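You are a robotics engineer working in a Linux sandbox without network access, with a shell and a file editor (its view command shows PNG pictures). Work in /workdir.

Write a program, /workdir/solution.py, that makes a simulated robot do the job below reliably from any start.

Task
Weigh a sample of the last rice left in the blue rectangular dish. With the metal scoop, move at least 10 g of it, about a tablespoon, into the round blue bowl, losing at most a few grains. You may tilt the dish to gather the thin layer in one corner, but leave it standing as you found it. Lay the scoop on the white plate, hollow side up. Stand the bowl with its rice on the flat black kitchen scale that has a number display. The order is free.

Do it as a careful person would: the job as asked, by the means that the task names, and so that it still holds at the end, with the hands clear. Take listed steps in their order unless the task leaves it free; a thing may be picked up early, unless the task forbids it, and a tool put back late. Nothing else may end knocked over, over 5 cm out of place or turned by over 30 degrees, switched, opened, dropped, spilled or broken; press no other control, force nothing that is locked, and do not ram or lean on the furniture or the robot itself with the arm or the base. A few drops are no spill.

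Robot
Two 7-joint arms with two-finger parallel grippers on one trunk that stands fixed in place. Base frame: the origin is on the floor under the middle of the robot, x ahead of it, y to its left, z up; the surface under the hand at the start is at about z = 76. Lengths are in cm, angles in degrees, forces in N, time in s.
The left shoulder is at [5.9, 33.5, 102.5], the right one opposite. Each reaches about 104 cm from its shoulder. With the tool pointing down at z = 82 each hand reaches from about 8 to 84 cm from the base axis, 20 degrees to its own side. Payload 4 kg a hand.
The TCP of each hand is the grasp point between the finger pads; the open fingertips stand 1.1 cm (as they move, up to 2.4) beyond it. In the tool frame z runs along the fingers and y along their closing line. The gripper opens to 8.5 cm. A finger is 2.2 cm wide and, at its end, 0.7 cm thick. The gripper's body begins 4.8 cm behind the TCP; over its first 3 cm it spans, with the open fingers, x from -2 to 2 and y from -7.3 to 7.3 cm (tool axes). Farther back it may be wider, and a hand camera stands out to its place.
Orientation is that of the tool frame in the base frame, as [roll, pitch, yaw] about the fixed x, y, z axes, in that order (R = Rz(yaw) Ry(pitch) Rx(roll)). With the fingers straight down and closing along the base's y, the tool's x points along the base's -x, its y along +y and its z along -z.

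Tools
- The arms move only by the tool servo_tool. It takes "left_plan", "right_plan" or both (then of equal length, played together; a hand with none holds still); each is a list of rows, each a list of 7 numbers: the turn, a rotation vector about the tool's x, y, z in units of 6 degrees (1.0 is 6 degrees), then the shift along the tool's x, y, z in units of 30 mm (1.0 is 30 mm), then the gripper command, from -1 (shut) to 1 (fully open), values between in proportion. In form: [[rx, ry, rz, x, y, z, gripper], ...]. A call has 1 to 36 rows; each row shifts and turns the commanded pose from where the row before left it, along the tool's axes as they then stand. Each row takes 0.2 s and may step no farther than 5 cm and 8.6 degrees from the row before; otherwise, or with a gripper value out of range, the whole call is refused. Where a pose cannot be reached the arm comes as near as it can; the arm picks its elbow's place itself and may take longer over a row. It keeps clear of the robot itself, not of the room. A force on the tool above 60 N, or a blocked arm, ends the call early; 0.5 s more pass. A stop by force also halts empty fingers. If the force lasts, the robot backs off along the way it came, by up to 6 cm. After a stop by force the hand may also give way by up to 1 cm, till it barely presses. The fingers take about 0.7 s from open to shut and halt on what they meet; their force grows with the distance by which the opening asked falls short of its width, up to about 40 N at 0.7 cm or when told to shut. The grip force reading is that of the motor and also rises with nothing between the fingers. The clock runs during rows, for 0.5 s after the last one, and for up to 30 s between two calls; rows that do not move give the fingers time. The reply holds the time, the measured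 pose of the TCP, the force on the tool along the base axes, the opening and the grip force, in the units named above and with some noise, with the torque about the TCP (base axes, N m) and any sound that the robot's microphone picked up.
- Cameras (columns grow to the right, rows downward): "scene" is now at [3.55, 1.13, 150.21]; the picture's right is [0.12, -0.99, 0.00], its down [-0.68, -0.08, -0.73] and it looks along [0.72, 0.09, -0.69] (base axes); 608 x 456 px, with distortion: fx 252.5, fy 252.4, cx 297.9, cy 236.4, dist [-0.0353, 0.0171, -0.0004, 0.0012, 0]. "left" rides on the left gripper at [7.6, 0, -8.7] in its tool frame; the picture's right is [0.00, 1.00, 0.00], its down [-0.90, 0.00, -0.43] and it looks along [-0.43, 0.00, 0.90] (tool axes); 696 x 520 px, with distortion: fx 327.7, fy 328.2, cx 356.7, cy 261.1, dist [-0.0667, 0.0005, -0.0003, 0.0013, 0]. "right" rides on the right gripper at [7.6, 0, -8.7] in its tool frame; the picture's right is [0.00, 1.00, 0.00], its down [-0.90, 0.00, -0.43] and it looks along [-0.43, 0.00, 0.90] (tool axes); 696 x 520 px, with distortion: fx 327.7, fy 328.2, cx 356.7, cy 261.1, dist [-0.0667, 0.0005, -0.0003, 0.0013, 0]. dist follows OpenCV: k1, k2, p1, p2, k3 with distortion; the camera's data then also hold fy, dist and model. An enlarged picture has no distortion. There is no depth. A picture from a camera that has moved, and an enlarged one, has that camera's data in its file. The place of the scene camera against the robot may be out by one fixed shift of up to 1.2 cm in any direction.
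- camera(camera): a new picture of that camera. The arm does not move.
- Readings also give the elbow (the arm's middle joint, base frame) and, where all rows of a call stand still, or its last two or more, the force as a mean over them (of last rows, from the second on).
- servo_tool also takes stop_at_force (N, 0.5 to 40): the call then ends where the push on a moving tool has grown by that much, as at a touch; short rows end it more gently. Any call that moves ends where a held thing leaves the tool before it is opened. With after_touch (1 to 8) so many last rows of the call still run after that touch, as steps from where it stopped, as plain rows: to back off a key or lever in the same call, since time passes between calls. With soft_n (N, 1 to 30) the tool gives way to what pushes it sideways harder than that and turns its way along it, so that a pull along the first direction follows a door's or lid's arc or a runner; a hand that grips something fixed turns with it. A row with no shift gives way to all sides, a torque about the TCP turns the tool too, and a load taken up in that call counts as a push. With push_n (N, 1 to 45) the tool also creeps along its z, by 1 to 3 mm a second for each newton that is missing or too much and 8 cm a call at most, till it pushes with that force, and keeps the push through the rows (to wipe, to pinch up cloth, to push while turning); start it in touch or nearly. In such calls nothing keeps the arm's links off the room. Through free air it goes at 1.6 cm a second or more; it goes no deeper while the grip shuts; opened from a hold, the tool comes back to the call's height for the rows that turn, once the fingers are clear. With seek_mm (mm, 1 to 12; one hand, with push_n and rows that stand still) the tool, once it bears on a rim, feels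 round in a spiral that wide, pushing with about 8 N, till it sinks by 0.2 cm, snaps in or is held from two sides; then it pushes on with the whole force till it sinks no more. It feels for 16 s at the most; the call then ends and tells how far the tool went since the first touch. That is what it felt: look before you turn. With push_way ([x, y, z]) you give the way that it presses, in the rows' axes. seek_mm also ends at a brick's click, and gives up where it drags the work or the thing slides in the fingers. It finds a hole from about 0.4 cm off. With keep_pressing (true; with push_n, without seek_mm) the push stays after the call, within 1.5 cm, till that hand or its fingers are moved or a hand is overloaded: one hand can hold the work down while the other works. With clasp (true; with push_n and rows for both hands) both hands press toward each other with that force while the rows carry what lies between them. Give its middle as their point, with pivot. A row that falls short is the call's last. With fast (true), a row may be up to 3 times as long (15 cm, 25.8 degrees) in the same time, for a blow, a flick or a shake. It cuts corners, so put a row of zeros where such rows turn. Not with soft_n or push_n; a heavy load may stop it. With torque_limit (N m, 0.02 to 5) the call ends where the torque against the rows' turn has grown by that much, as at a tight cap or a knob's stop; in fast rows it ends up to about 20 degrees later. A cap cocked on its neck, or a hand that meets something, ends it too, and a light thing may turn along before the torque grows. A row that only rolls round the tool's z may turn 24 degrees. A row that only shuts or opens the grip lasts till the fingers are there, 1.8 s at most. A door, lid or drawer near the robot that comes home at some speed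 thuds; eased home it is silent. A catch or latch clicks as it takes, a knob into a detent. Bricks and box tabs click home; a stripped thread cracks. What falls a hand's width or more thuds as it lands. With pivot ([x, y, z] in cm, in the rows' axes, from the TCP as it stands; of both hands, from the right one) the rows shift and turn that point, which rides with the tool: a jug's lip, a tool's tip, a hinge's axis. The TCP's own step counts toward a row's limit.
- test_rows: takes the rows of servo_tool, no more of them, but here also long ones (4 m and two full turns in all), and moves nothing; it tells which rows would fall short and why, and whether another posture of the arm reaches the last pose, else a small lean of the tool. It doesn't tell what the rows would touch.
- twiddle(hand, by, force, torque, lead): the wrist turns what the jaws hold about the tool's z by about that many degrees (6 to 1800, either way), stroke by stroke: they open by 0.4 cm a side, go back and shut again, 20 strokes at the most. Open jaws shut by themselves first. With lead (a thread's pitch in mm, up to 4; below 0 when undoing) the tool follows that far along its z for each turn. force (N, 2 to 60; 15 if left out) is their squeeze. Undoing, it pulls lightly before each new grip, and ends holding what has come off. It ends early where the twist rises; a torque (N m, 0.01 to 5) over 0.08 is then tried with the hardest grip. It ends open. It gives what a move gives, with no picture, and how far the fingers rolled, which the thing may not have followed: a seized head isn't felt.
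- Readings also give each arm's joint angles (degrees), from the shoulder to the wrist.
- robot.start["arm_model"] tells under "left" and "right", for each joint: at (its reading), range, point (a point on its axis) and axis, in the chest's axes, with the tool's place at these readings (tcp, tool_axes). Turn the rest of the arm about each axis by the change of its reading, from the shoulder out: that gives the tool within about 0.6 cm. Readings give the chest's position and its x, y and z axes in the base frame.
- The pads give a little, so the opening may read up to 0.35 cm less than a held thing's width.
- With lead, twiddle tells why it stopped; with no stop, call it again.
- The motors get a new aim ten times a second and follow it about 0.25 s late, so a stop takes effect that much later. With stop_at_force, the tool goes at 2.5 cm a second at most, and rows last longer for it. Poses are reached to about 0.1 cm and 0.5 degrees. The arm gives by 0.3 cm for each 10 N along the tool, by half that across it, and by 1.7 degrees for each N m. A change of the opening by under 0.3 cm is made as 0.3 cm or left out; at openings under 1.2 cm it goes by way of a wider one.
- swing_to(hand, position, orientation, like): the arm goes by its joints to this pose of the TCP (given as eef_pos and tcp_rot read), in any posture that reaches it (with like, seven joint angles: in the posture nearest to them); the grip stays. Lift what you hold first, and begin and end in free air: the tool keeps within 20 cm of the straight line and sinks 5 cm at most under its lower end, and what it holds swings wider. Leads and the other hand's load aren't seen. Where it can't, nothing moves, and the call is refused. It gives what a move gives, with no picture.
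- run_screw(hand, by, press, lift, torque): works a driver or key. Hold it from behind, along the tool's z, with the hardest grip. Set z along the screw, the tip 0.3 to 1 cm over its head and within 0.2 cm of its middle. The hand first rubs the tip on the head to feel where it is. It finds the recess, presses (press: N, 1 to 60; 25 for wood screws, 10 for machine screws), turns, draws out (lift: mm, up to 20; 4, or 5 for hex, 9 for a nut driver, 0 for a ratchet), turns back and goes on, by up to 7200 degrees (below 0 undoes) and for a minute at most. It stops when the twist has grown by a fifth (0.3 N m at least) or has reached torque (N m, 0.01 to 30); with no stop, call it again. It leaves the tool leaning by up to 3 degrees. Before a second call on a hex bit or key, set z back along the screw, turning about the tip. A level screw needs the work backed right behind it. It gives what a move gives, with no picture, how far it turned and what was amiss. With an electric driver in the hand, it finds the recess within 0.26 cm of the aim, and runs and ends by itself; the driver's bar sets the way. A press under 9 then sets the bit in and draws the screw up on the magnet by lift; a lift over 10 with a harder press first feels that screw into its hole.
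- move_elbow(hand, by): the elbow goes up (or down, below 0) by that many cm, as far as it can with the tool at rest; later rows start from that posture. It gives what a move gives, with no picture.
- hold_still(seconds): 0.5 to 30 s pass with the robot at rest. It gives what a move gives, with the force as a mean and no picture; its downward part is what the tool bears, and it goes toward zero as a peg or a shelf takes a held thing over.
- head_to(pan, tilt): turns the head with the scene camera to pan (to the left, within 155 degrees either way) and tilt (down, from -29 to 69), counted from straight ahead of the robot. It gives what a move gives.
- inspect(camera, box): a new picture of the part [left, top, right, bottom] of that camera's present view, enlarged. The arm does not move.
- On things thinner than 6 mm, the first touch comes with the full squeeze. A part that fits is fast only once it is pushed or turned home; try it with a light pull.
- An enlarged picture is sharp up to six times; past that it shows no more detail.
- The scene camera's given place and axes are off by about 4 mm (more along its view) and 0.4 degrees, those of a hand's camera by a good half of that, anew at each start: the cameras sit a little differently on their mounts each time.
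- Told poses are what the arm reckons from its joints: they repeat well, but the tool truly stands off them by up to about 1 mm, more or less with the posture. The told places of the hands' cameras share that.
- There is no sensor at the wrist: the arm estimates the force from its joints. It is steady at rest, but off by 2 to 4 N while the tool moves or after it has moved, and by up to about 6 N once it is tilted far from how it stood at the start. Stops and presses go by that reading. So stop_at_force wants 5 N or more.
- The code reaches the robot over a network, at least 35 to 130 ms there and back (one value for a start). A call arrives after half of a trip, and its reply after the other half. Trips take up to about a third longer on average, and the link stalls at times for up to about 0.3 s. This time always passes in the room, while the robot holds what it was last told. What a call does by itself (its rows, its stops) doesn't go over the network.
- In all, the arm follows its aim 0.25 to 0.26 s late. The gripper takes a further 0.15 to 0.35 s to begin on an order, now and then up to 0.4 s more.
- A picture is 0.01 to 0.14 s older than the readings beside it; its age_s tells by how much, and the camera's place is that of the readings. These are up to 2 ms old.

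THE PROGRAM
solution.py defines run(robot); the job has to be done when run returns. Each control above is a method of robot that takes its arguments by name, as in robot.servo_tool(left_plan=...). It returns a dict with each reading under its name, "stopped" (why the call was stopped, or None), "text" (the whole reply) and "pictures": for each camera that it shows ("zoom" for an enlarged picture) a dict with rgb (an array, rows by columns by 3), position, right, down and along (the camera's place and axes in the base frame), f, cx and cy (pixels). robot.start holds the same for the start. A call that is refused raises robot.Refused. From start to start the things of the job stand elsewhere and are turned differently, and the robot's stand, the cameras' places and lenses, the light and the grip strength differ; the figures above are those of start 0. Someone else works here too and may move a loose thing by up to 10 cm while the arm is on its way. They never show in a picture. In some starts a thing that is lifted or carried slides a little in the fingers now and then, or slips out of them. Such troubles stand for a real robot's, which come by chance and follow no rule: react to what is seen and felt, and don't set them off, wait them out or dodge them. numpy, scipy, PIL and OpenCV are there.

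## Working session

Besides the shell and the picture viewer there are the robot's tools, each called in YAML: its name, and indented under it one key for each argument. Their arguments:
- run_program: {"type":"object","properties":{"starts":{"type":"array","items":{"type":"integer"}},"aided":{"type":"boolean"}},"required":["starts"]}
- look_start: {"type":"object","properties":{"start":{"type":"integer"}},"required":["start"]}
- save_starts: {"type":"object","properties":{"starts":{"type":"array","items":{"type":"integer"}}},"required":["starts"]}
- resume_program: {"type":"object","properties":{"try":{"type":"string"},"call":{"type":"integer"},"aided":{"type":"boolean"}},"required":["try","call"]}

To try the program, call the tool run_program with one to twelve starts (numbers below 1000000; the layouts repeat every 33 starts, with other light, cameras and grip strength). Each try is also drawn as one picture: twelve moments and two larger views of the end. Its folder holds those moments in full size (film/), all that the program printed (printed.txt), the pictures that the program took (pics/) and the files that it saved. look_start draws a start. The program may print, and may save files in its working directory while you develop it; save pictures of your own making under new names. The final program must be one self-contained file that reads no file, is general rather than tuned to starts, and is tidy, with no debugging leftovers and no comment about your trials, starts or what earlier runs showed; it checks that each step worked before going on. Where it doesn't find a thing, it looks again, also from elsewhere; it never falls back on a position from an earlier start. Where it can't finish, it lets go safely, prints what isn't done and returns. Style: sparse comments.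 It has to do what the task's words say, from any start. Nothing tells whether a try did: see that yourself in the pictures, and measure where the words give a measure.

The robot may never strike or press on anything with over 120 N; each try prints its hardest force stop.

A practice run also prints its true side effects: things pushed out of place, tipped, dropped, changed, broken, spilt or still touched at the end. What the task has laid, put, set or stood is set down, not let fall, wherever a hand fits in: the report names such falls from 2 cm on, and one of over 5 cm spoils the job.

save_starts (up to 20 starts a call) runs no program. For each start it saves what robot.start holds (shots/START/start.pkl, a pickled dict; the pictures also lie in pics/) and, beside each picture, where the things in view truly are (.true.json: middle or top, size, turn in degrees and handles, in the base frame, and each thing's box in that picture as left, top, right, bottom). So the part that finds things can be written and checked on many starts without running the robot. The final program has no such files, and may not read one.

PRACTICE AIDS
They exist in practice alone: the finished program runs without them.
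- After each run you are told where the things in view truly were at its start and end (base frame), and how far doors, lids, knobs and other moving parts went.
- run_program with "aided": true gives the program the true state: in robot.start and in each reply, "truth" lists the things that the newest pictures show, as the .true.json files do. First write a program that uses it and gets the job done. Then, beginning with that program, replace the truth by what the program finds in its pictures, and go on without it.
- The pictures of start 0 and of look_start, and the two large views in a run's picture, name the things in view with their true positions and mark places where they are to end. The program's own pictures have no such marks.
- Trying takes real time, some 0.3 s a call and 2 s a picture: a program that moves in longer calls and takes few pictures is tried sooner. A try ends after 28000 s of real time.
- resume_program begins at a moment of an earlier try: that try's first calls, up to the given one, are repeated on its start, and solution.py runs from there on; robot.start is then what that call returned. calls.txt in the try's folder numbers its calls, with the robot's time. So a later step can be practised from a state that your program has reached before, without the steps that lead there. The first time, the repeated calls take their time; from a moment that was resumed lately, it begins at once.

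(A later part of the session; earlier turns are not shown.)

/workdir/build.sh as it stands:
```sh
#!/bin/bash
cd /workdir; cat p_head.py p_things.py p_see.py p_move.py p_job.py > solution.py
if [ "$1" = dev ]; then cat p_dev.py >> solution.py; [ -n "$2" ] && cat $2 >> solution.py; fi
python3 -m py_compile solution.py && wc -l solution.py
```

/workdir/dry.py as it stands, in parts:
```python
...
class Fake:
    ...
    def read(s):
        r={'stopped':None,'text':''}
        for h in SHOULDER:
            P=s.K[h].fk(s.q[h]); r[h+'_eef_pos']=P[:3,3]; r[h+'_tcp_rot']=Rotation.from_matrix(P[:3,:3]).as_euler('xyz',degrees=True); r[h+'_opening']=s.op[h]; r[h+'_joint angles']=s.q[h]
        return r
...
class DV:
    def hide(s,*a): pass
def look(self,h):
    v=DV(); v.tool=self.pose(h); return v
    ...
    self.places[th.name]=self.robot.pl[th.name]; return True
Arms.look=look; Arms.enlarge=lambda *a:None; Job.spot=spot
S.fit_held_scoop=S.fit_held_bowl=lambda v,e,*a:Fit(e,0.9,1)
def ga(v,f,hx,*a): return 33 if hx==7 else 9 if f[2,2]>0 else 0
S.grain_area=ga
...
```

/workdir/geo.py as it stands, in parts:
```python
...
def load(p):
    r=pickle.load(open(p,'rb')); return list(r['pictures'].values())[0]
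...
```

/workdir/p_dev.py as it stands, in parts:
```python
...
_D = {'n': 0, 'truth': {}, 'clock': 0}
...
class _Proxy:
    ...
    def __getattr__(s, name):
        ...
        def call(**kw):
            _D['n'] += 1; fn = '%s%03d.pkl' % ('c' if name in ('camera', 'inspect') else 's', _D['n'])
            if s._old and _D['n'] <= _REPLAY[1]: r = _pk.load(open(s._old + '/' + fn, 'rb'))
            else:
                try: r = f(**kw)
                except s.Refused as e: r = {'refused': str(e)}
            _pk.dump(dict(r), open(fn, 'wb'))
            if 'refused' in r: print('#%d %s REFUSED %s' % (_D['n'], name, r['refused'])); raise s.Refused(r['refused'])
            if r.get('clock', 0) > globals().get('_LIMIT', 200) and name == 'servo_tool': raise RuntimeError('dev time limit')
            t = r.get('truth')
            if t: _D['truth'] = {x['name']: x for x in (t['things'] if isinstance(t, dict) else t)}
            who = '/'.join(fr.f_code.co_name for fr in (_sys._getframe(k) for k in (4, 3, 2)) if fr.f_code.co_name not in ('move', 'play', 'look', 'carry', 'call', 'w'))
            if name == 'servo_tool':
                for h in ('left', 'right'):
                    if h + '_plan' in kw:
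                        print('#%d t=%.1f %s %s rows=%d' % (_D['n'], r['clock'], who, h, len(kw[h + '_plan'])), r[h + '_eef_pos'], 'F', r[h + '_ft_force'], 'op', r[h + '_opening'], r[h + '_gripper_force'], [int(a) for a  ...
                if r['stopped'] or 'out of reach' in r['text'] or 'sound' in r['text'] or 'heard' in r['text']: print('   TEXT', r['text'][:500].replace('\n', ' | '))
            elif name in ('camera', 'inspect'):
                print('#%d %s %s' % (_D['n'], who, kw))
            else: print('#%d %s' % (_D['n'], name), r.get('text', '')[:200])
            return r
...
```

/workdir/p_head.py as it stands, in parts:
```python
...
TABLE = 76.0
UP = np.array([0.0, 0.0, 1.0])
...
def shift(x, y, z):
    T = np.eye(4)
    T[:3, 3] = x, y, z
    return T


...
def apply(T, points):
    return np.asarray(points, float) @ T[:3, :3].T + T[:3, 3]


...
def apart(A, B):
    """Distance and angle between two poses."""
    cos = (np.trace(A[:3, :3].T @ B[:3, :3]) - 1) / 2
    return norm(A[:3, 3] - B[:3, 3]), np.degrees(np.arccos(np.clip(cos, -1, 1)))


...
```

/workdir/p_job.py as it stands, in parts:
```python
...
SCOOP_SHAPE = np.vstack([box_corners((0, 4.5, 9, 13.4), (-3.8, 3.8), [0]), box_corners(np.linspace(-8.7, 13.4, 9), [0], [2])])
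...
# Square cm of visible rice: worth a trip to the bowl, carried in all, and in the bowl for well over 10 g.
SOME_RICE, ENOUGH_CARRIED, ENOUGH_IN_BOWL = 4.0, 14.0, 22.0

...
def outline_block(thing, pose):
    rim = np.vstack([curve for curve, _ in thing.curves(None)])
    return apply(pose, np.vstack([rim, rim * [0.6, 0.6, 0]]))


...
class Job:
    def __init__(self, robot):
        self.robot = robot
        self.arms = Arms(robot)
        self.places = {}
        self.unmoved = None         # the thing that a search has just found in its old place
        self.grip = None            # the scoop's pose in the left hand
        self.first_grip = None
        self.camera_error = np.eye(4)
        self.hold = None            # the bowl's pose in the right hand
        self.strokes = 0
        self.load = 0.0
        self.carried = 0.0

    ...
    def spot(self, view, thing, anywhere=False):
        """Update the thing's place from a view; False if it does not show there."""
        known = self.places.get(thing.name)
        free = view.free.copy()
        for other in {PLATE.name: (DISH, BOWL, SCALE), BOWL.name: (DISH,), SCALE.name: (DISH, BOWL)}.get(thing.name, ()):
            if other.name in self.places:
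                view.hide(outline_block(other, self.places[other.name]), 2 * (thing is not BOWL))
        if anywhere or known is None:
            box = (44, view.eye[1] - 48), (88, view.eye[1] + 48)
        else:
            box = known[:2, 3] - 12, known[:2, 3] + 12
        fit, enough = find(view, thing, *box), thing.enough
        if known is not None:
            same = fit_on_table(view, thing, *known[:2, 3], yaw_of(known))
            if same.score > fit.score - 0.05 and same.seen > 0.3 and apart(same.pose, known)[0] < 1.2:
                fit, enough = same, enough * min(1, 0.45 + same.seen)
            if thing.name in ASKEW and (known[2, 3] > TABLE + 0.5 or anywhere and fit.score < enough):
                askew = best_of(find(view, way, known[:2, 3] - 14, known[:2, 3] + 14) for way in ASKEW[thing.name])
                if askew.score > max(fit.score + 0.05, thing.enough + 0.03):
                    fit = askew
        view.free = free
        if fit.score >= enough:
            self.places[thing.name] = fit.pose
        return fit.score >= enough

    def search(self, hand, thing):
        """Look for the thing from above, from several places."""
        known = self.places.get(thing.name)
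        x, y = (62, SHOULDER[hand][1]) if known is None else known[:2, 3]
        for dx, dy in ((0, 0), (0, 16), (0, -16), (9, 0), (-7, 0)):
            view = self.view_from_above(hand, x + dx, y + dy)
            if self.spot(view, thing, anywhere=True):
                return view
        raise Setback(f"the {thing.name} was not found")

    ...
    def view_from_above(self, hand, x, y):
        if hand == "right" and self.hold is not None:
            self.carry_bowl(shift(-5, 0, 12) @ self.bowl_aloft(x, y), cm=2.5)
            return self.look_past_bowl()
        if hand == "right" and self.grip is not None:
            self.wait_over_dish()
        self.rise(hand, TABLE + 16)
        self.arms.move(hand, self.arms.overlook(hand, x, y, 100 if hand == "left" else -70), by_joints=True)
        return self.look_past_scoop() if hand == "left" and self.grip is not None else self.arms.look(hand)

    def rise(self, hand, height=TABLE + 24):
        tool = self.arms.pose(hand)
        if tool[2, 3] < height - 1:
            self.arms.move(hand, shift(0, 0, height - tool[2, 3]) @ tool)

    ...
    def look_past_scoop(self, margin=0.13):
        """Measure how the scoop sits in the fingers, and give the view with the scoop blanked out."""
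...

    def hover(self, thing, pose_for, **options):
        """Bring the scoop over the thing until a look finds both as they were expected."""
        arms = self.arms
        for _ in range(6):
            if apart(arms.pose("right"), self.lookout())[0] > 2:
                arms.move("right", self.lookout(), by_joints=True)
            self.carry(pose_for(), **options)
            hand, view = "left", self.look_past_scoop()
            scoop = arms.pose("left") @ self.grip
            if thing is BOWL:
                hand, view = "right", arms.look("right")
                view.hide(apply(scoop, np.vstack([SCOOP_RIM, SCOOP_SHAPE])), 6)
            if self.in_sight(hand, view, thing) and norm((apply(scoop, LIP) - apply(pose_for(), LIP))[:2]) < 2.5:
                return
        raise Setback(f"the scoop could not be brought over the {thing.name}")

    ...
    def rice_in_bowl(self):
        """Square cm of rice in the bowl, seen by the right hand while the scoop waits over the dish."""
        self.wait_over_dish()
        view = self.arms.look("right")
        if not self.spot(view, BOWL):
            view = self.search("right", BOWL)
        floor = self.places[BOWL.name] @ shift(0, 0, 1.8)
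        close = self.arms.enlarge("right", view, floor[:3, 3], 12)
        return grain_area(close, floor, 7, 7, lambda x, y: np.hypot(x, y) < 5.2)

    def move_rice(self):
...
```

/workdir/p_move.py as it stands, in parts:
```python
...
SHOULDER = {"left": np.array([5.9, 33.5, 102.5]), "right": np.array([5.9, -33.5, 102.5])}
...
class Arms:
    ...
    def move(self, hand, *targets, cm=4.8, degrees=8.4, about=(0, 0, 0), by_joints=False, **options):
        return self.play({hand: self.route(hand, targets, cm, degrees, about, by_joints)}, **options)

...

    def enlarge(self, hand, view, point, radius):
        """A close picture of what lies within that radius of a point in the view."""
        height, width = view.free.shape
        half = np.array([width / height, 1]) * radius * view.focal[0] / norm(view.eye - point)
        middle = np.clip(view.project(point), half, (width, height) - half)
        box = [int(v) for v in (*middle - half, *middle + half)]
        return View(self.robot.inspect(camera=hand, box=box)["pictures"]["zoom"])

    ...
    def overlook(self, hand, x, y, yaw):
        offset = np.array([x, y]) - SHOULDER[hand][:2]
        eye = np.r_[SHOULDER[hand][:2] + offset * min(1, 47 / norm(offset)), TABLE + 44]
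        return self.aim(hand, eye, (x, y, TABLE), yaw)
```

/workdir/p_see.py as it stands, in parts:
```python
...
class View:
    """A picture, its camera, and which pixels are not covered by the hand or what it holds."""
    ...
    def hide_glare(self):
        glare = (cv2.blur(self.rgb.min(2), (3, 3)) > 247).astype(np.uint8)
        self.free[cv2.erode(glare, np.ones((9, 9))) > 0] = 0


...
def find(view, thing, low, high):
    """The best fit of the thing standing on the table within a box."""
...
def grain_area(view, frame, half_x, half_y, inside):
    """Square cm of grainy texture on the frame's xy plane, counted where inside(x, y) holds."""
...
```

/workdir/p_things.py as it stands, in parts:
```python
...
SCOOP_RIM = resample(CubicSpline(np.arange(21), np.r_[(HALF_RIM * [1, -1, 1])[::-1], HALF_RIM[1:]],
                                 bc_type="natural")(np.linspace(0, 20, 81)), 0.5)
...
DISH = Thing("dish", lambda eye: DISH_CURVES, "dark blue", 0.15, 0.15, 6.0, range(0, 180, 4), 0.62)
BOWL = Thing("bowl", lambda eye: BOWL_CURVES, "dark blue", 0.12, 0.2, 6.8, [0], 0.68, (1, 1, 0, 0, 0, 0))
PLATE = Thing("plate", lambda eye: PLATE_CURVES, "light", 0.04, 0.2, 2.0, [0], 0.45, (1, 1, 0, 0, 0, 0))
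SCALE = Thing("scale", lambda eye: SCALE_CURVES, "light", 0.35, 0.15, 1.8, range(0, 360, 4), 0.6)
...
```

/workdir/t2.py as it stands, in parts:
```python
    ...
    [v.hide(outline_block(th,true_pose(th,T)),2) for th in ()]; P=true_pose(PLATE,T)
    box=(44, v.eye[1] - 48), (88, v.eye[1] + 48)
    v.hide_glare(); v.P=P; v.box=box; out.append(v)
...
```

View /workdir/v/a.png

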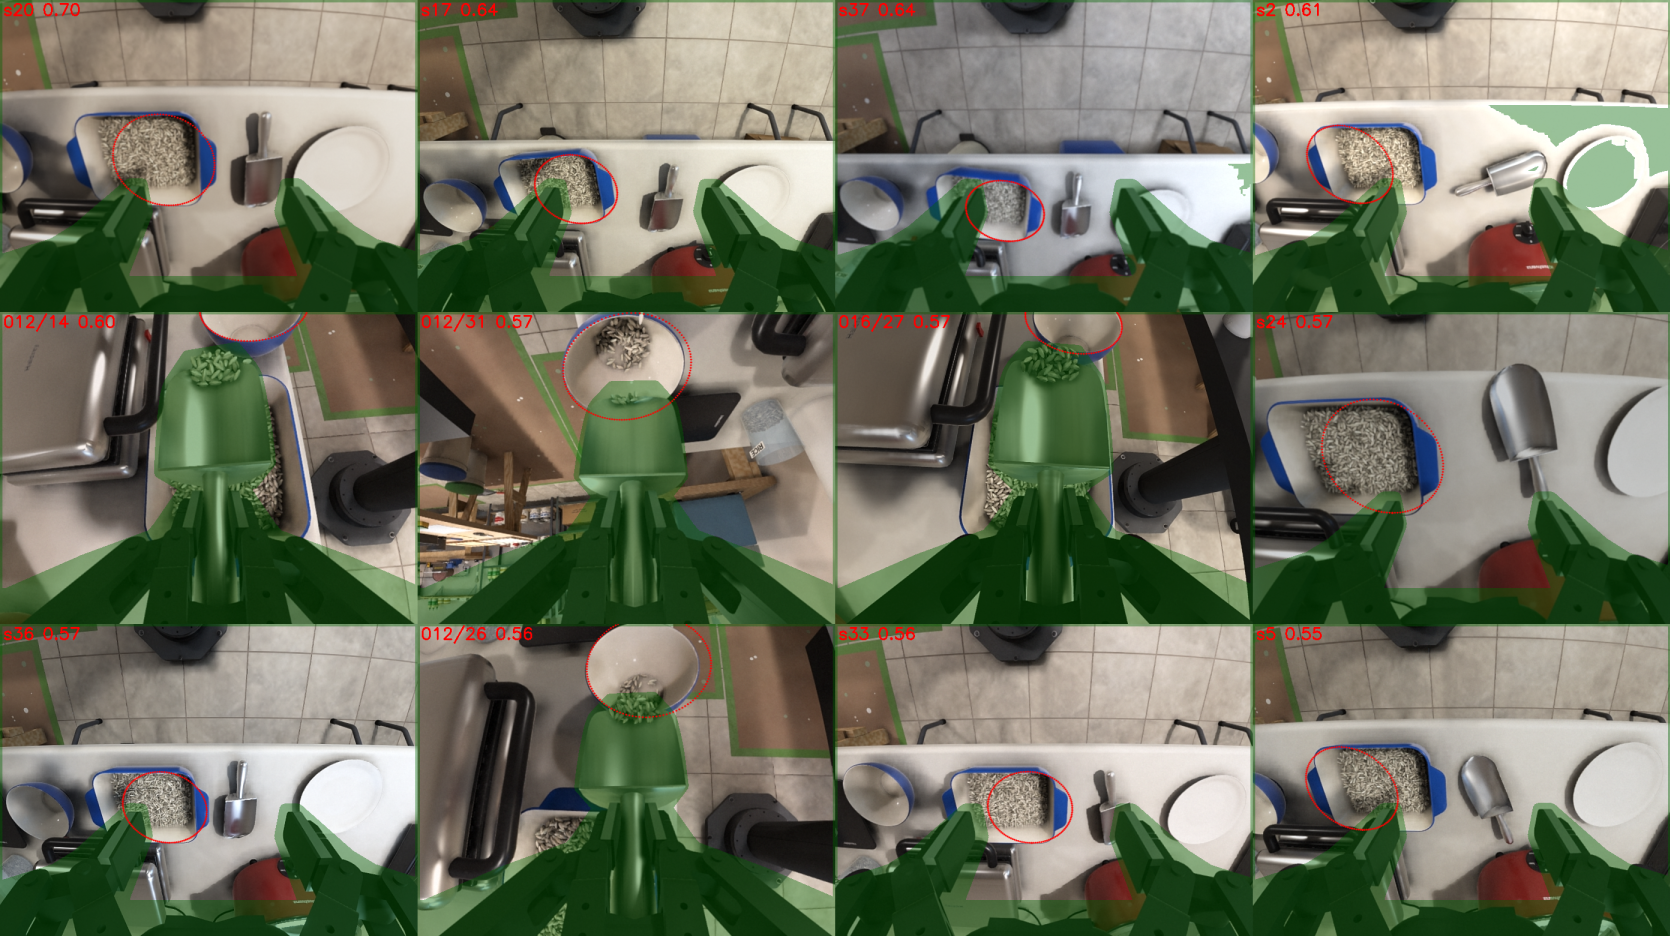

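```bash
cd /workdir && sed -i "s/box=(44, v.eye\[1\] - 48), (88, v.eye\[1\] + 48)/dy=true_pose(DISH,T)[1,3]; box=(44, dy+18), (88, dy+80)/" t2.py && python3 t2.py && python3 t3.py "[('crisp',0.015),('crisp',0.02)]"
```

```text
crisp 0.015 
 true [((0.59), 's37', (0.34), 1.0, (2.4)), ((0.62), 's10', (0.79), 1.0, (0.5)), ((0.63), '016/67', (0.35), 1.0, (0.2)), ((0.64), '016/20', (0.3), 1.0, (0.2)), ((0.66), '014/12', (0.33), 1.0, (0.2)), ((0.67), 's2', (0.8), 1.0, (0.7)), ((0.68), '012/36', (0.35), 1.0, (0.1)), ((0.69), '016/69', (0.36), 1.0, (0.2))] median 0.825 worst err [np.float64(0.7), np.float64(0.7), np.float64(1.0), np.float64(2.4)] 
 wrong [((0.53), 's18', 25, 1.0), ((0.5), 's26', 15, 1.0), ((0.49), 's28', 19, 0.95), ((0.49), 's37', 32, 1.0), ((0.48), '016/67', 33, 0.97), ((0.47), '014/22', 19, 0.87), ((0.47), '016/40', 19, 1.0), ((0.46), '016/6', 27, 1.0), ((0.46), 's33', 20, 0.99), ((0.44), 's2', 18, 0.81), ((0.43), '016/42', 21, 1.0), ((0.43), 's5', 20, 0.94)]
crisp 0.02 
 true [((0.55), 's37', (0.34), 1.0, (0.4)), ((0.6), 's10', (0.79), 1.0, (0.5)), ((0.62), '016/67', (0.35), 1.0, (0.2)), ((0.64), '016/20', (0.3), 1.0, (0.2)), ((0.65), '014/12', (0.33), 1.0, (0.2)), ((0.65), 's2', (0.8), 1.0, (0.7)), ((0.68), '012/36', (0.35), 1.0, (0.1)), ((0.69), 's11', (1.0), 1.0, (0.5))] median 0.82 worst err [np.float64(0.6), np.float64(0.7), np.float64(0.7), np.float64(1.0)] 
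 wrong [((0.56), 's1', 20, 1.0), ((0.51), 's18', 25, 1.0), ((0.47), '016/67', 33, 0.97), ((0.47), 's28', 19, 0.95), ((0.47), 's37', 32, 1.0), ((0.46), '016/40', 19, 1.0), ((0.45), '014/22', 19, 0.9), ((0.45), 's29', 29, 1.0), ((0.45), 's33', 20, 0.99), ((0.44), '016/6', 27, 1.0), ((0.43), '016/42', 21, 1.0), ((0.42), '014/25', 25, 1.0)]
```

```bash
cd /workdir && python3 - <<'EOF'
def sub(fn, a, b, n=1):
    s=open(fn).read(); assert s.count(a)==n, (fn, a[:60], s.count(a)); open(fn,'w').write(s.replace(a,b))
sub('p_things.py','"light", 0.04, 0.2, 2.0, [0], 0.45,','"crisp", 0.02, 0.2, 2.0, [0], 0.57,')
s=open('p_move.py').read()
a=s.index('    def enlarge'); b=s.index('    def aim')
s=s[:a]+'''    def enlarge(self, hand, point, radius):
        """A close view of what lies within that radius of the point."""
        lens = self.robot.start["pictures"][hand]
        size = np.array(np.shape(lens["rgb"])[1::-1])
        *across, depth = apply(inv(self.pose(hand) @ self.mount[hand]), point)
        half = size * min(0.5, radius * lens["f"] / depth / size[1])
        middle = np.clip(np.array(across) * lens["f"] / depth + (lens["cx"], lens["cy"]), half, size - half)
        box = [int(v) for v in (*middle - half, *middle + half)]
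        return View(self.robot.inspect(camera=hand, box=box)["pictures"]["zoom"])

'''+s[b:]
open('p_move.py','w').write(s)
J='p_job.py'
sub(J,'''        for other in {PLATE.name: (DISH, BOWL, SCALE), BOWL.name: (DISH,), SCALE.name: (DISH, BOWL)}.get(thing.name, ()):
            if other.name in self.places:
                view.hide(outline_block(other, self.places[other.name]), 2 * (thing is not BOWL))
        if anywhere or known is None:
            box = (44, view.eye[1] - 48), (88, view.eye[1] + 48)
        else:
            box = known[:2, 3] - 12, known[:2, 3] + 12
''','''        for other in {BOWL.name: (DISH,), SCALE.name: (DISH, BOWL)}.get(thing.name, ()):
            if other.name in self.places:
                view.hide(outline_block(other, self.places[other.name]), 2 * (thing is not BOWL))
        if thing is PLATE:
            view.hide_glare()
        if known is not None and not anywhere:
            box = known[:2, 3] - 12, known[:2, 3] + 12
        else:
            right = self.places[DISH.name][1, 3] + 18 if thing is PLATE else view.eye[1] - 48
            box = (44, right), (88, right + 96)
''')
sub(J,'''        view.free = free
        if fit.score >= enough:
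''','''        view.free = free
        if anywhere:
            enough *= 0.8 if sum(apart(fit.pose, hint)[0] < 1 for hint in self.hints) > 1 else 1
            self.hints.append(fit.pose)
        if fit.score >= enough:
''')
sub(J,'''        x, y = (62, SHOULDER[hand][1]) if known is None else known[:2, 3]
''','''        x, y = (62, SHOULDER[hand][1]) if known is None else known[:2, 3]
        self.hints = []
''')
sub(J,'''        self.unmoved = None         #''','''        self.hints = []             # weak fits during a search; they count where several views agree
        self.unmoved = None         #''')
sub(J,'''        self.rise(hand, TABLE + 16)
        self.arms.move(hand, self.arms.overlook(hand, x, y, 100 if hand == "left" else -70), by_joints=True)
        return self.look_past_scoop() if hand == "left" and self.grip is not None else self.arms.look(hand)
''','''        self.rise(hand, TABLE + 16)
        beside_scoop = hand == "left" and self.grip is not None
        pose = self.arms.overlook(hand, x - 20 * beside_scoop, y, 100 if hand == "left" else -70)
        self.arms.move(hand, pose, by_joints=True)
        return self.look_past_scoop() if beside_scoop else self.arms.look(hand)
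''')
sub(J,'''            if thing is BOWL:
                hand, view = "right", arms.look("right")
                view.hide(apply(scoop, np.vstack([SCOOP_RIM, SCOOP_SHAPE])), 6)
''','''            if thing is BOWL:
                hand, view = "right", self.watch_bowl()
''')
sub(J,'''    def hover(self''','''    def watch_bowl(self):
        view = self.arms.enlarge("right", self.places[BOWL.name][:3, 3] + 4 * UP, 16)
        view.hide(apply(self.arms.pose("left") @ self.grip, np.vstack([SCOOP_RIM, SCOOP_SHAPE])), 12)
        return view

    def hover(self''')
sub(J,'''        view = self.arms.look("right")
        if not self.spot(view, BOWL):
            view = self.search("right", BOWL)
        floor = self.places[BOWL.name] @ shift(0, 0, 1.8)
        close = self.arms.enlarge("right", view, floor[:3, 3], 12)
        return grain_area(close, floor, 7, 7, lambda x, y: np.hypot(x, y) < 5.2)
''','''        view = self.watch_bowl()
        if not self.spot(view, BOWL):
            self.search("right", BOWL)
            view = self.watch_bowl()
        return grain_area(view, self.places[BOWL.name] @ shift(0, 0, 1.8), 7, 7, lambda x, y: np.hypot(x, y) < 5.2)
''')
sub(J,"4.0, 14.0, 22.0","4.0, 14.0, 35.0")
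sub('dry.py',"Arms.enlarge=lambda *a:None;","Arms.enlarge=lambda *a:DV();")
sub('dry.py',"return 33 if","return 45 if")
sub('p_dev.py',"            else: print('#%d %s' % (_D['n'], name), r.get('text', '')[:200])","            else: print('#%d t=%.1f %s' % (_D['n'], r['clock'], name), kw.get('hand'), r.get(str(kw.get('hand')) + '_joint angles'))")
EOF
./build.sh && python3 dry.py "[4,32]" | cut -c1-250; cat > t4.py <<'EOF'
from treg import *
r=pickle.load(open('runs/016_start1/c060.pkl','rb')); v=View(r['pictures']['zoom']); print(r['pictures']['zoom'].keys(), v.focal, v.centre, v.rgb.shape)
f=find(v,BOWL,(42,-24),(66,0)); print(f.score,f.seen,f.pose[:2,3])
print(grain_area(v,f.pose@shift(0,0,1.8),7,7,lambda x,y:np.hypot(x,y)<5.2))
EOF
python3 t4.py; ./build.sh dev
```

```text
1163 solution.py
   (no truth for kitchen scale )
   (no truth for sandwich press plate )
== 4 scoop [67.8 16.6] 0 dish [67.1 -4.4] bowl [ 66.  -31.7] plate [74.1 37.8] bar [ 74.1 -18.4]
   t=100 pour/tip_out j5 left 26.1; lay_scoop/hover j5 left 65.2; lay_scoop/put_scoop_down j5 left 50.0
== 32 scoop [61.2 23. ] -169 dish [59.  2.] bowl [ 62.  -19.7] plate [59.1 52.7] bar [ 66.1 -12. ]
   t=111 take_scoop/close_on_scoop j5 left 65.2; take_scoop/close_on_scoop j7 left 0.8; move_rice/take_scoop j5 left 68.2
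dict_keys(['position', 'right', 'down', 'along', 'f', 'cx', 'cy', 'age_s', 'rgb']) [1002.8 1002.8] [333.5 563.2] (517, 696, 3)
1.0 1.0 [ 53.9 -12. ]
50.5404
1227 solution.py
```

run_program:
  starts: [4]
  aided: true

```text
start 4: the program ran to its end; ended at 136 s after 62 calls; force stops 0; side effects: none; picture: runs/017_start4/film.png
truly, at the start (base frame, cm): flour scoop middle [70.0, 17.0, 78.1], turned -180.0 degrees; oven dish middle [67.1, -4.4, 79.0], turned 82.0 degrees; cereal bowl middle [66.0, -31.7, 79.4], turned 9.0 degrees; side plate middle [74.1, 37.8, 77.0], turned 92.0 degrees; kitchen scale pan top [76.6, -51.0, 77.8], turned -90.0 degrees; induction plate heat dial middle [76.6, 71.1, 79.7], turned to 210.0 degrees (shut 210.0, open 0.0)
truly, at the end (base frame, cm): flour scoop middle [71.6, 38.6, 78.9], turned 170.0 degrees; oven dish middle [67.1, -4.4, 79.0], turned 82.0 degrees; cereal bowl middle [76.7, -51.1, 81.2], turned 9.0 degrees; side plate middle [74.1, 37.8, 77.0], turned 92.0 degrees; kitchen scale pan top [76.6, -51.0, 77.8], turned -90.0 degrees; kitchen scale tare button middle [66.2, -56.5, 77.9], slid to -0.0 (shut 0.0, open 0.2); kitchen scale middle [74.8, -51.0, 76.9], turned -90.0 degrees; slow cooker heat dial middle [86.1, 31.0, 81.2], turned to 210.0 degrees (shut 210.0, open 0.0)
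truly, parts that move: induction plate heat dial turns from 210 (shut) to 0 (open) degrees: 210 at the start, 210 to 210 on the way, 210 at the end; slow cooker heat dial turns from 210 (shut) to 0 (open) degrees: 210 at the start, 210 to 210 on the way, 210 at the end; sandwich press switch turns from -7 (shut) to 7 (open) degrees: -7 at the start, -7 to -7 on the way, -7 at the end; sandwich press plate turns from 0 (shut) to 100 (open) degrees: -0 at the start, -0 to -0 on the way, -0 at the end; kitchen scale tare button slides from 0 (shut) to 2 (open) mm: -0 at the start, -0 to -0 on the way, -0 at the end
35, -0.25]), 9.0, 0)
    spot bowl True [ 65.59 -31.97]
    find scale 0.88 seen 0.68 [ 74.27 -51.21] -0 ('err', array([-0.53, -0.21]), -90.0, 0)
    spot scale True [ 74.27 -51.25]
    find sandwich press handle 0.85 seen 0.88 [ 75.71 -17.18] -1 
    spot sandwich press handle True [ 75.73 -17.2 ]
#49 t=117.8  right rows=6 [56.66, -31.88, 87.46] F [-1.1, 1.9, -0.4] op 4.92 0.1 [6, 28, 7, 107, -7, 28, 95] 
#50 take_bowl {'camera': 'right'}
    find bowl 0.96 seen 0.85 [ 65.54 -31.74] 0 ('err', array([-0.46, -0.04]), 9.0, 0)
    spot bowl True [ 65.54 -31.74]
#51 t=119.7  right rows=5 [58.46, -31.71, 81.67] F [0.4, 1.6, -0.6] op 4.92 0.1 [5, 35, 5, 107, -8, 19, 96] 
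#52 t=121.3 take_bowl/set_fingers right rows=1 [58.52, -31.78, 81.82] F [1.9, 2.9, 1.6] op 1.04 39.4 [5, 35, 5, 108, -8, 18, 96] 
#53 t=122.9  right rows=5 [58.46, -31.81, 86.27] F [-0.4, 2.9, -4.1] op 1.04 39.7 [5, 29, 5, 111, -7, 16, 95] 
#54 t=126.1  right rows=12 [69.1, -51.19, 86.33] F [-0.4, 2.1, -2.7] op 1.04 39.7 [-22, 42, -4, 84, -9, 30, 117] 
#55 look_past_bowl {'camera': 'right'}
    heldbowl 0.85 [ 76.14 -51.19  84.64] [-5.38  0.22] {'name': 'cereal bowl', 'centre': [76.6, -51.1, 84.7], 'size': [15.0, 14.8, 6.8], 'yaw': 9.0, 'tilt': 5, 'foot_top_z': [80.5, 88.9]}
    find scale 0.86 seen 0.61 [ 74.41 -51.08] -0 ('err', array([-0.39, -0.08]), -90.0, 0)
    spot scale True [ 74.39 -51.13]
#56 t=127.7  right rows=2 [69.23, -51.19, 84.75] F [0.9, 1.7, -2.6] op 1.04 39.8 [-19, 46, -1, 77, -7, 39, 113] 
#57 t=129.1  right rows=4 [69.37, -51.25, 83.55] F [-1.0, 1.1, 2.1] op 1.04 40.2 [-20, 47, -2, 78, -7, 37, 114] 
#58 t=131.3 put_bowl_down/set_fingers right rows=1 [69.32, -51.25, 83.53] F [1.5, 3.2, -0.9] op 4.88 0.1 [-20, 47, -2, 78, -7, 36, 114] 
#59 t=133.3  right rows=3 [65.57, -51.17, 94.53] F [2.1, 1.7, -1.1] op 4.88 0.1 [-21, 35, -2, 78, -6, 48, 113] 
#60 t=135.0  right rows=5 [58.1, -51.67, 113.34] F [-0.9, 2.3, -0.8] op 4.88 0.1 [-35, 17, -12, 75, -9, 64, 141] 
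#61 view_from_above {'camera': 'right'}
    find bowl 0.73 seen 1.00 [ 77.19 -51.34] 0 ('err', array([ 0.49, -0.24]), 9.0, 0)
    find bowl 1.00 seen 1.00 [ 76.66 -51.5 ] 0 ('err', array([-0.04, -0.4 ]), 9.0, 0)
    find bowl 1.00 seen 1.00 [ 76.16 -51.45] 0 ('err', array([-0.54, -0.35]), 9.0, 0)
    spot bowl True [ 76.16 -51.45]
    find scale 0.92 seen 0.74 [ 74.34 -51.23] -1 ('err', array([-0.46, -0.23]), -90.0, 0)
    spot scale True [ 74.34 -51.26]
END
#62 <module>/run {'camera': 'scene', 'box': [330, 130, 608, 338]}
```

```bash
cd /workdir && cut -c1-175 runs/017_start4/printed.txt | sed 's/array//g' | head -105
```

```text
#1 t=16.2 swing_to left [-3.6, 32.2, -4.8, 50.0, 0.8, 95.8, 169.9]
#2 t=20.6 swing_to right [7.2, 31.2, -3.0, 51.4, -0.5, 93.9, 170.5]
#3 survey {'camera': 'left'}
#4 survey {'camera': 'right'}
    find dish 0.88 seen 0.69 [67.07 -4.48] 83 ('err', ([-0.03, -0.08]), 82.0, 0)
    spot dish True [67.07 -4.48]
    find scale 0.90 seen 0.88 [ 74.63 -51.47] -0 
    spot scale True [ 74.63 -51.47]
    find bowl 1.00 seen 1.00 [ 66.01 -32.19] 0 ('err', ([ 0.01, -0.49]), 9.0, 0)
    spot bowl True [ 66.01 -32.19]
    find scoop 0.87 seen 1.00 [70.09 16.43] 1 ('err', ([ 0.09, -0.57]), -180.0, 0)
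    spot scoop True [67.85 15.93]
    find plate 0.88 seen 1.00 [74.   37.86] 0 ('err', ([-0.1 ,  0.06]), 92.0, 0)
    spot plate True [74.   37.86]
    find sandwich press handle 0.87 seen 0.88 [ 76.15 -17.52] -1 
    spot sandwich press handle True [ 76.15 -17.52]
#5 t=27.4 close_on_scoop left rows=24 [64.77, 16.04, 83.69] F [-2.9, -0.8, 3.4] op 4.92 0.0 [43, 45, 22, 119, -21, -30, -11] 
#5 t=27.4 close_on_scoop right rows=24 [60.45, -52.69, 110.37] F [-0.6, 0.2, 1.7] op 8.51 0.1 [-35, 47, 0, 32, -32, 109, 140] 
#6 close_on_scoop {'camera': 'left'}
    find scoop 0.89 seen 0.86 [70.11 16.95] 0 ('err', ([ 0.11, -0.05]), -180.0, 0)
    spot scoop True [67.86 16.49]
#7 t=30.5  left rows=4 [64.81, 16.73, 78.6] F [-1.9, -0.8, 2.0] op 4.92 0.1 [38, 52, 18, 119, -17, -38, -14] 
#8 t=32.1 close_on_scoop/set_fingers left rows=1 [64.79, 16.73, 78.58] F [-1.9, -0.4, 1.9] op 1.99 39.1 [38, 52, 18, 119, -17, -38, -14] 
#9 look_past_scoop {'camera': 'left'}
    held 0.88 [-0.27 -0.22  0.37] [1.9 1.1 0.3] lip [80.99 16.55 76.13] ('err', ([-0.11, -0.05,  0.32]), ([-0.1 ,  0.04,  0.49]), [70.0, 16.9, 78.1])
    grain 1.9
#10 t=34.3  left rows=5 [65.12, 16.73, 91.57] F [-3.4, -0.9, 1.4] op 1.99 39.1 [44, 34, 27, 118, -20, -18, -5] 
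#11 t=37.8  left rows=14 [68.3, 9.2, 97.49] F [-2.7, 0.7, 0.0] op 1.99 39.5 [-2, 51, -29, 51, -4, 72, 88] 
#12 look_past_scoop {'camera': 'left'}
    held 0.96 [ 0.01 -0.04 -0.06] [-0.5 -0.7  0.3] lip [66.7  -4.48 88.63] ('err', ([-0.16, -0.01,  0.32]), ([-0.13, -0.03,  0.38]), [68.0, 4.7, 94.9])
    grain 0.7
    find dish 0.80 seen 0.50 [66.91 -4.54] 83 ('err', ([-0.19, -0.14]), 82.0, 0)
    spot dish True [66.91 -4.54]
#13 t=39.3  left rows=3 [68.1, 8.59, 91.78] F [-0.5, -0.9, 0.0] op 1.99 39.0 [9, 52, -19, 51, 7, 71, 80] 
#14 t=44.5  left rows=22 [67.37, 2.94, 85.87] F [0.8, 1.9, -0.9] op 1.99 38.9 [-8, 64, -40, 63, -9, 51, 98] 
#15 t=46.3  left rows=6 [67.47, 3.6, 93.34] F [0.4, 1.7, -0.8] op 1.99 39.0 [-9, 58, -41, 59, -9, 59, 94] 
#16 look_past_scoop {'camera': 'left'}
    held 0.89 [-0.09  0.01  0.18] [0.1 0.2 0. ] lip [ 65.55 -11.85  88.71] ('err', ([-0.15,  0.12,  0.4 ]), ([-0.08,  0.12,  0.59]), [67.1, -1.4, 92.2])
    grain 9.6
#17 t=50.3  left rows=15 [57.45, -20.41, 93.31] F [-0.5, 0.4, 1.3] op 1.99 39.7 [43, 40, -1, 85, -22, 10, 38] 
#18 look_past_scoop {'camera': 'left'}
    held 0.86 [ 0.07 -0.02 -0.14] [-0.3 -0.7 -0.1] lip [ 66.02 -33.58  88.8 ] ('err', ([-0.16, -0.04,  0.29]), ([-0.1 ,  0.11,  0.47]), [60.4, -24.5, 92.2])
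    grain 10.0
#19 watch_bowl/enlarge {'camera': 'right', 'box': [207, 40, 524, 278]}
    find bowl 0.90 seen 0.70 [ 65.63 -31.98] 0 ('err', ([-0.37, -0.28]), 9.0, 0)
    spot bowl True [ 65.63 -31.99]
#20 t=56.4  left rows=23 [62.3, -28.15, 95.75] F [1.0, 0.2, -0.2] op 1.99 38.5 [45, 51, 13, 64, -67, 33, -97] 
#21 t=59.3  left rows=9 [58.88, -21.89, 95.12] F [2.5, -1.5, 2.2] op 1.99 39.1 [30, 54, -4, 98, -140, 58, -2] 
#22 look_past_scoop {'camera': 'left'}
    held 0.90 [ 0.03  0.   -0.04] [ 0.4 -0.1 -0.1] lip [ 65.63 -33.13  85.26] ('err', ([ 0.12,  0.35, -0.2 ]), ([ 0.04,  0.47, -0.25]), [60.7, -25.4, 91.8])
    grain 0.0
#23 t=62.5  left rows=4 [62.25, -28.13, 103.7] F [-0.1, 1.6, -1.3] op 1.99 39.7 [47, 47, 19, 58, -60, 41, -109] 
#24 t=68.1  left rows=25 [65.71, 9.41, 97.47] F [0.8, 0.5, -1.3] op 1.99 39.7 [0, 45, -18, 59, -14, 69, 94] 
#25 look_past_scoop {'camera': 'left'}
    held 0.97 [-0.   -0.   -0.02] [ 0.2 -0.1  0.1] lip [64.04 -4.25 88.63] ('err', ([-0.19, -0.01,  0.24]), ([-0.13, -0.03,  0.41]), [65.4, 4.9, 95.0])
    grain 0.5
    find dish 0.79 seen 0.49 [67.14 -4.58] 82 ('err', ([ 0.04, -0.18]), 82.0, 0)
    spot dish True [67.14 -4.59]
#26 t=69.7  left rows=3 [66.31, 8.91, 91.76] F [-2.9, 1.8, -1.5] op 1.99 39.7 [14, 48, -8, 56, -1, 68, 85] 
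#27 t=74.7  left rows=22 [65.45, 3.18, 85.92] F [1.4, 0.9, -0.3] op 1.96 39.2 [-5, 59, -29, 67, -22, 52, 106] 
#28 t=76.4  left rows=5 [65.58, 3.83, 93.42] F [1.3, 1.0, 1.0] op 1.96 39.0 [-5, 54, -29, 63, -21, 60, 101] 
#29 look_past_scoop {'camera': 'left'}
    held 0.83 [-0.05 -0.05  0.13] [ 0.6 -0.1  0.1] lip [ 63.32 -11.64  88.83] ('err', ([-0.23,  0.12,  0.36]), ([-0.15,  0.13,  0.51]), [65.1, -1.2, 92.3])
    grain 9.7
#30 t=80.3  left rows=14 [58.17, -19.4, 93.19] F [-1.8, 1.2, -0.7] op 1.96 39.2 [38, 41, -4, 84, -31, 15, 53] 
#31 look_past_scoop {'camera': 'left'}
    held 0.92 [ 0.03  0.03 -0.06] [-0.2 -0.2 -0.2] lip [ 65.52 -33.26  88.55] ('err', ([-0.16, -0.  ,  0.34]), ([-0.14,  0.02,  0.48]), [60.7, -23.8, 92.0])
    grain 9.1
#32 watch_bowl/enlarge {'camera': 'right', 'box': [204, 38, 523, 275]}
    find bowl 0.90 seen 0.70 [ 65.64 -31.98] 0 ('err', ([-0.36, -0.28]), 9.0, 0)
    spot bowl True [ 65.63 -31.99]
#33 t=86.1  left rows=23 [62.28, -28.19, 95.78] F [-0.3, 0.1, 2.1] op 1.96 39.0 [47, 51, 16, 65, -72, 33, -94] 
#34 t=88.7  left rows=9 [58.93, -21.89, 95.24] F [1.2, -0.3, 1.4] op 1.96 39.4 [34, 54, 2, 98, -141, 62, -8] 
#35 look_past_scoop {'camera': 'left'}
    held 0.93 [ 0.03  0.02 -0.03] [ 0.2 -0.2 -0.2] lip [ 65.64 -33.12  85.31] ('err', ([ 0.07,  0.38, -0.23]), ([ 0.02,  0.51, -0.27]), [60.8, -25.4, 91.9])
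    grain 0.0
#36 t=91.7  left rows=4 [62.31, -28.15, 103.73] F [-0.1, 1.3, 1.8] op 1.96 39.4 [50, 47, 25, 59, -66, 42, -107] 
#37 t=97.5  left rows=25 [68.64, 13.69, 96.37] F [0.4, 1.8, 0.4] op 1.96 38.9 [0, 50, -6, 52, -25, 76, 103] 
#38 watch_bowl/enlarge {'camera': 'right', 'box': [205, 38, 523, 275]}
    find bowl 1.00 seen 1.00 [ 65.63 -31.96] 0 ('err', ([-0.37, -0.26]), 9.0, 0)
    spot bowl True [ 65.63 -31.96]
    grain 53.6
#39 t=102.3  left rows=15 [66.72, 39.65, 89.43] F [-1.2, -0.9, 0.1] op 1.96 39.1 [-21, 35, -3, 116, -125, 27, 147] 
#40 look_past_scoop {'camera': 'left'}
    held 0.89 [-0.01  0.01  0.03] [ 0.4  0.1 -0.2] lip [82.58 36.32 87.02] ('err', ([-0.07, -0.13,  0.35]), ([-0.16,  0.01,  0.39]), [71.8, 38.9, 88.9])
    grain 1.0
    find plate 0.57 seen 0.38 [73.46 37.87] 0 ('err', ([-0.64,  0.07]), 92.0, 0)
    spot plate True [73.83 37.68]
#41 t=104.1  left rows=4 [66.35, 39.51, 81.35] F [-2.5, -2.0, 1.3] op 1.96 39.2 [-13, 46, 6, 118, -137, 40, 158] 
#42 t=105.5  left rows=4 [66.51, 39.45, 79.54] F [-1.9, -1.4, 3.0] op 1.96 38.8 [-10, 49, 10, 118, -138, 45, 157] 
#43 t=106.9 put_scoop_down/set_fingers left rows=1 [66.5, 39.44, 79.46] F [-0.1, -0.5, 3.0] op 4.85 0.0 [-10, 49, 10, 117, -137, 44, 156] 
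#44 t=108.5  left rows=5 [66.44, 39.58, 91.48] F [-2.6, -1.8, 1.5] op 4.85 0.1 [-15, 32, 4, 116, -118, 29, 137] 
#45 t=111.7  left rows=12 [55.33, 43.36, 110.64] F [-1.9, 0.9, 0.5] op 4.85 0.0 [-11, 13, 12, 85, -20, 66, 112] 
#46 view_from_above {'camera': 'left'}
    find scoop 0.90 seen 1.00 [72.03 38.13] -5 ('err', ([ 0.43, -0.47]), 170.0, 5)
    find scoop 0.89 seen 1.00 [71.9  38.24] -5 ('err', ([ 0.3 , -0.36]), 170.0, 5)
    find scoop 0.83 seen 1.00 [70.39 38.68] -9 ('err', ([-1.21,  0.08]), 170.0, 5)
    find scoop 0.76 seen 1.00 [67.6  38.07] -6 ('err', ([-4.  , -0.53]), 170.0, 5)
    find scoop 0.80 seen 1.00 [72.13 37.94] -10 ('err', ([ 0.53, -0.66]), 170.0, 5)
    find scoop 0.89 seen 1.00 [69.95 38.02] -8 ('err', ([-1.65, -0.58]), 170.0, 5)
    spot scoop True [69.75 37.89]
    find plate 0.94 seen 0.78 [74.01 37.68] 0 ('err', ([-0.09, -0.12]), 92.0, 0)
    spot plate True [74.01 37.68]
#47 t=115.6  right rows=4 [57.71, -37.86, 110.95] F [0.2, 0.3, -0.1] op 4.92 0.1 [-9, 20, 5, 72, -14, 77, 128] 
#48 view_from_above {'camera': 'right'}
```

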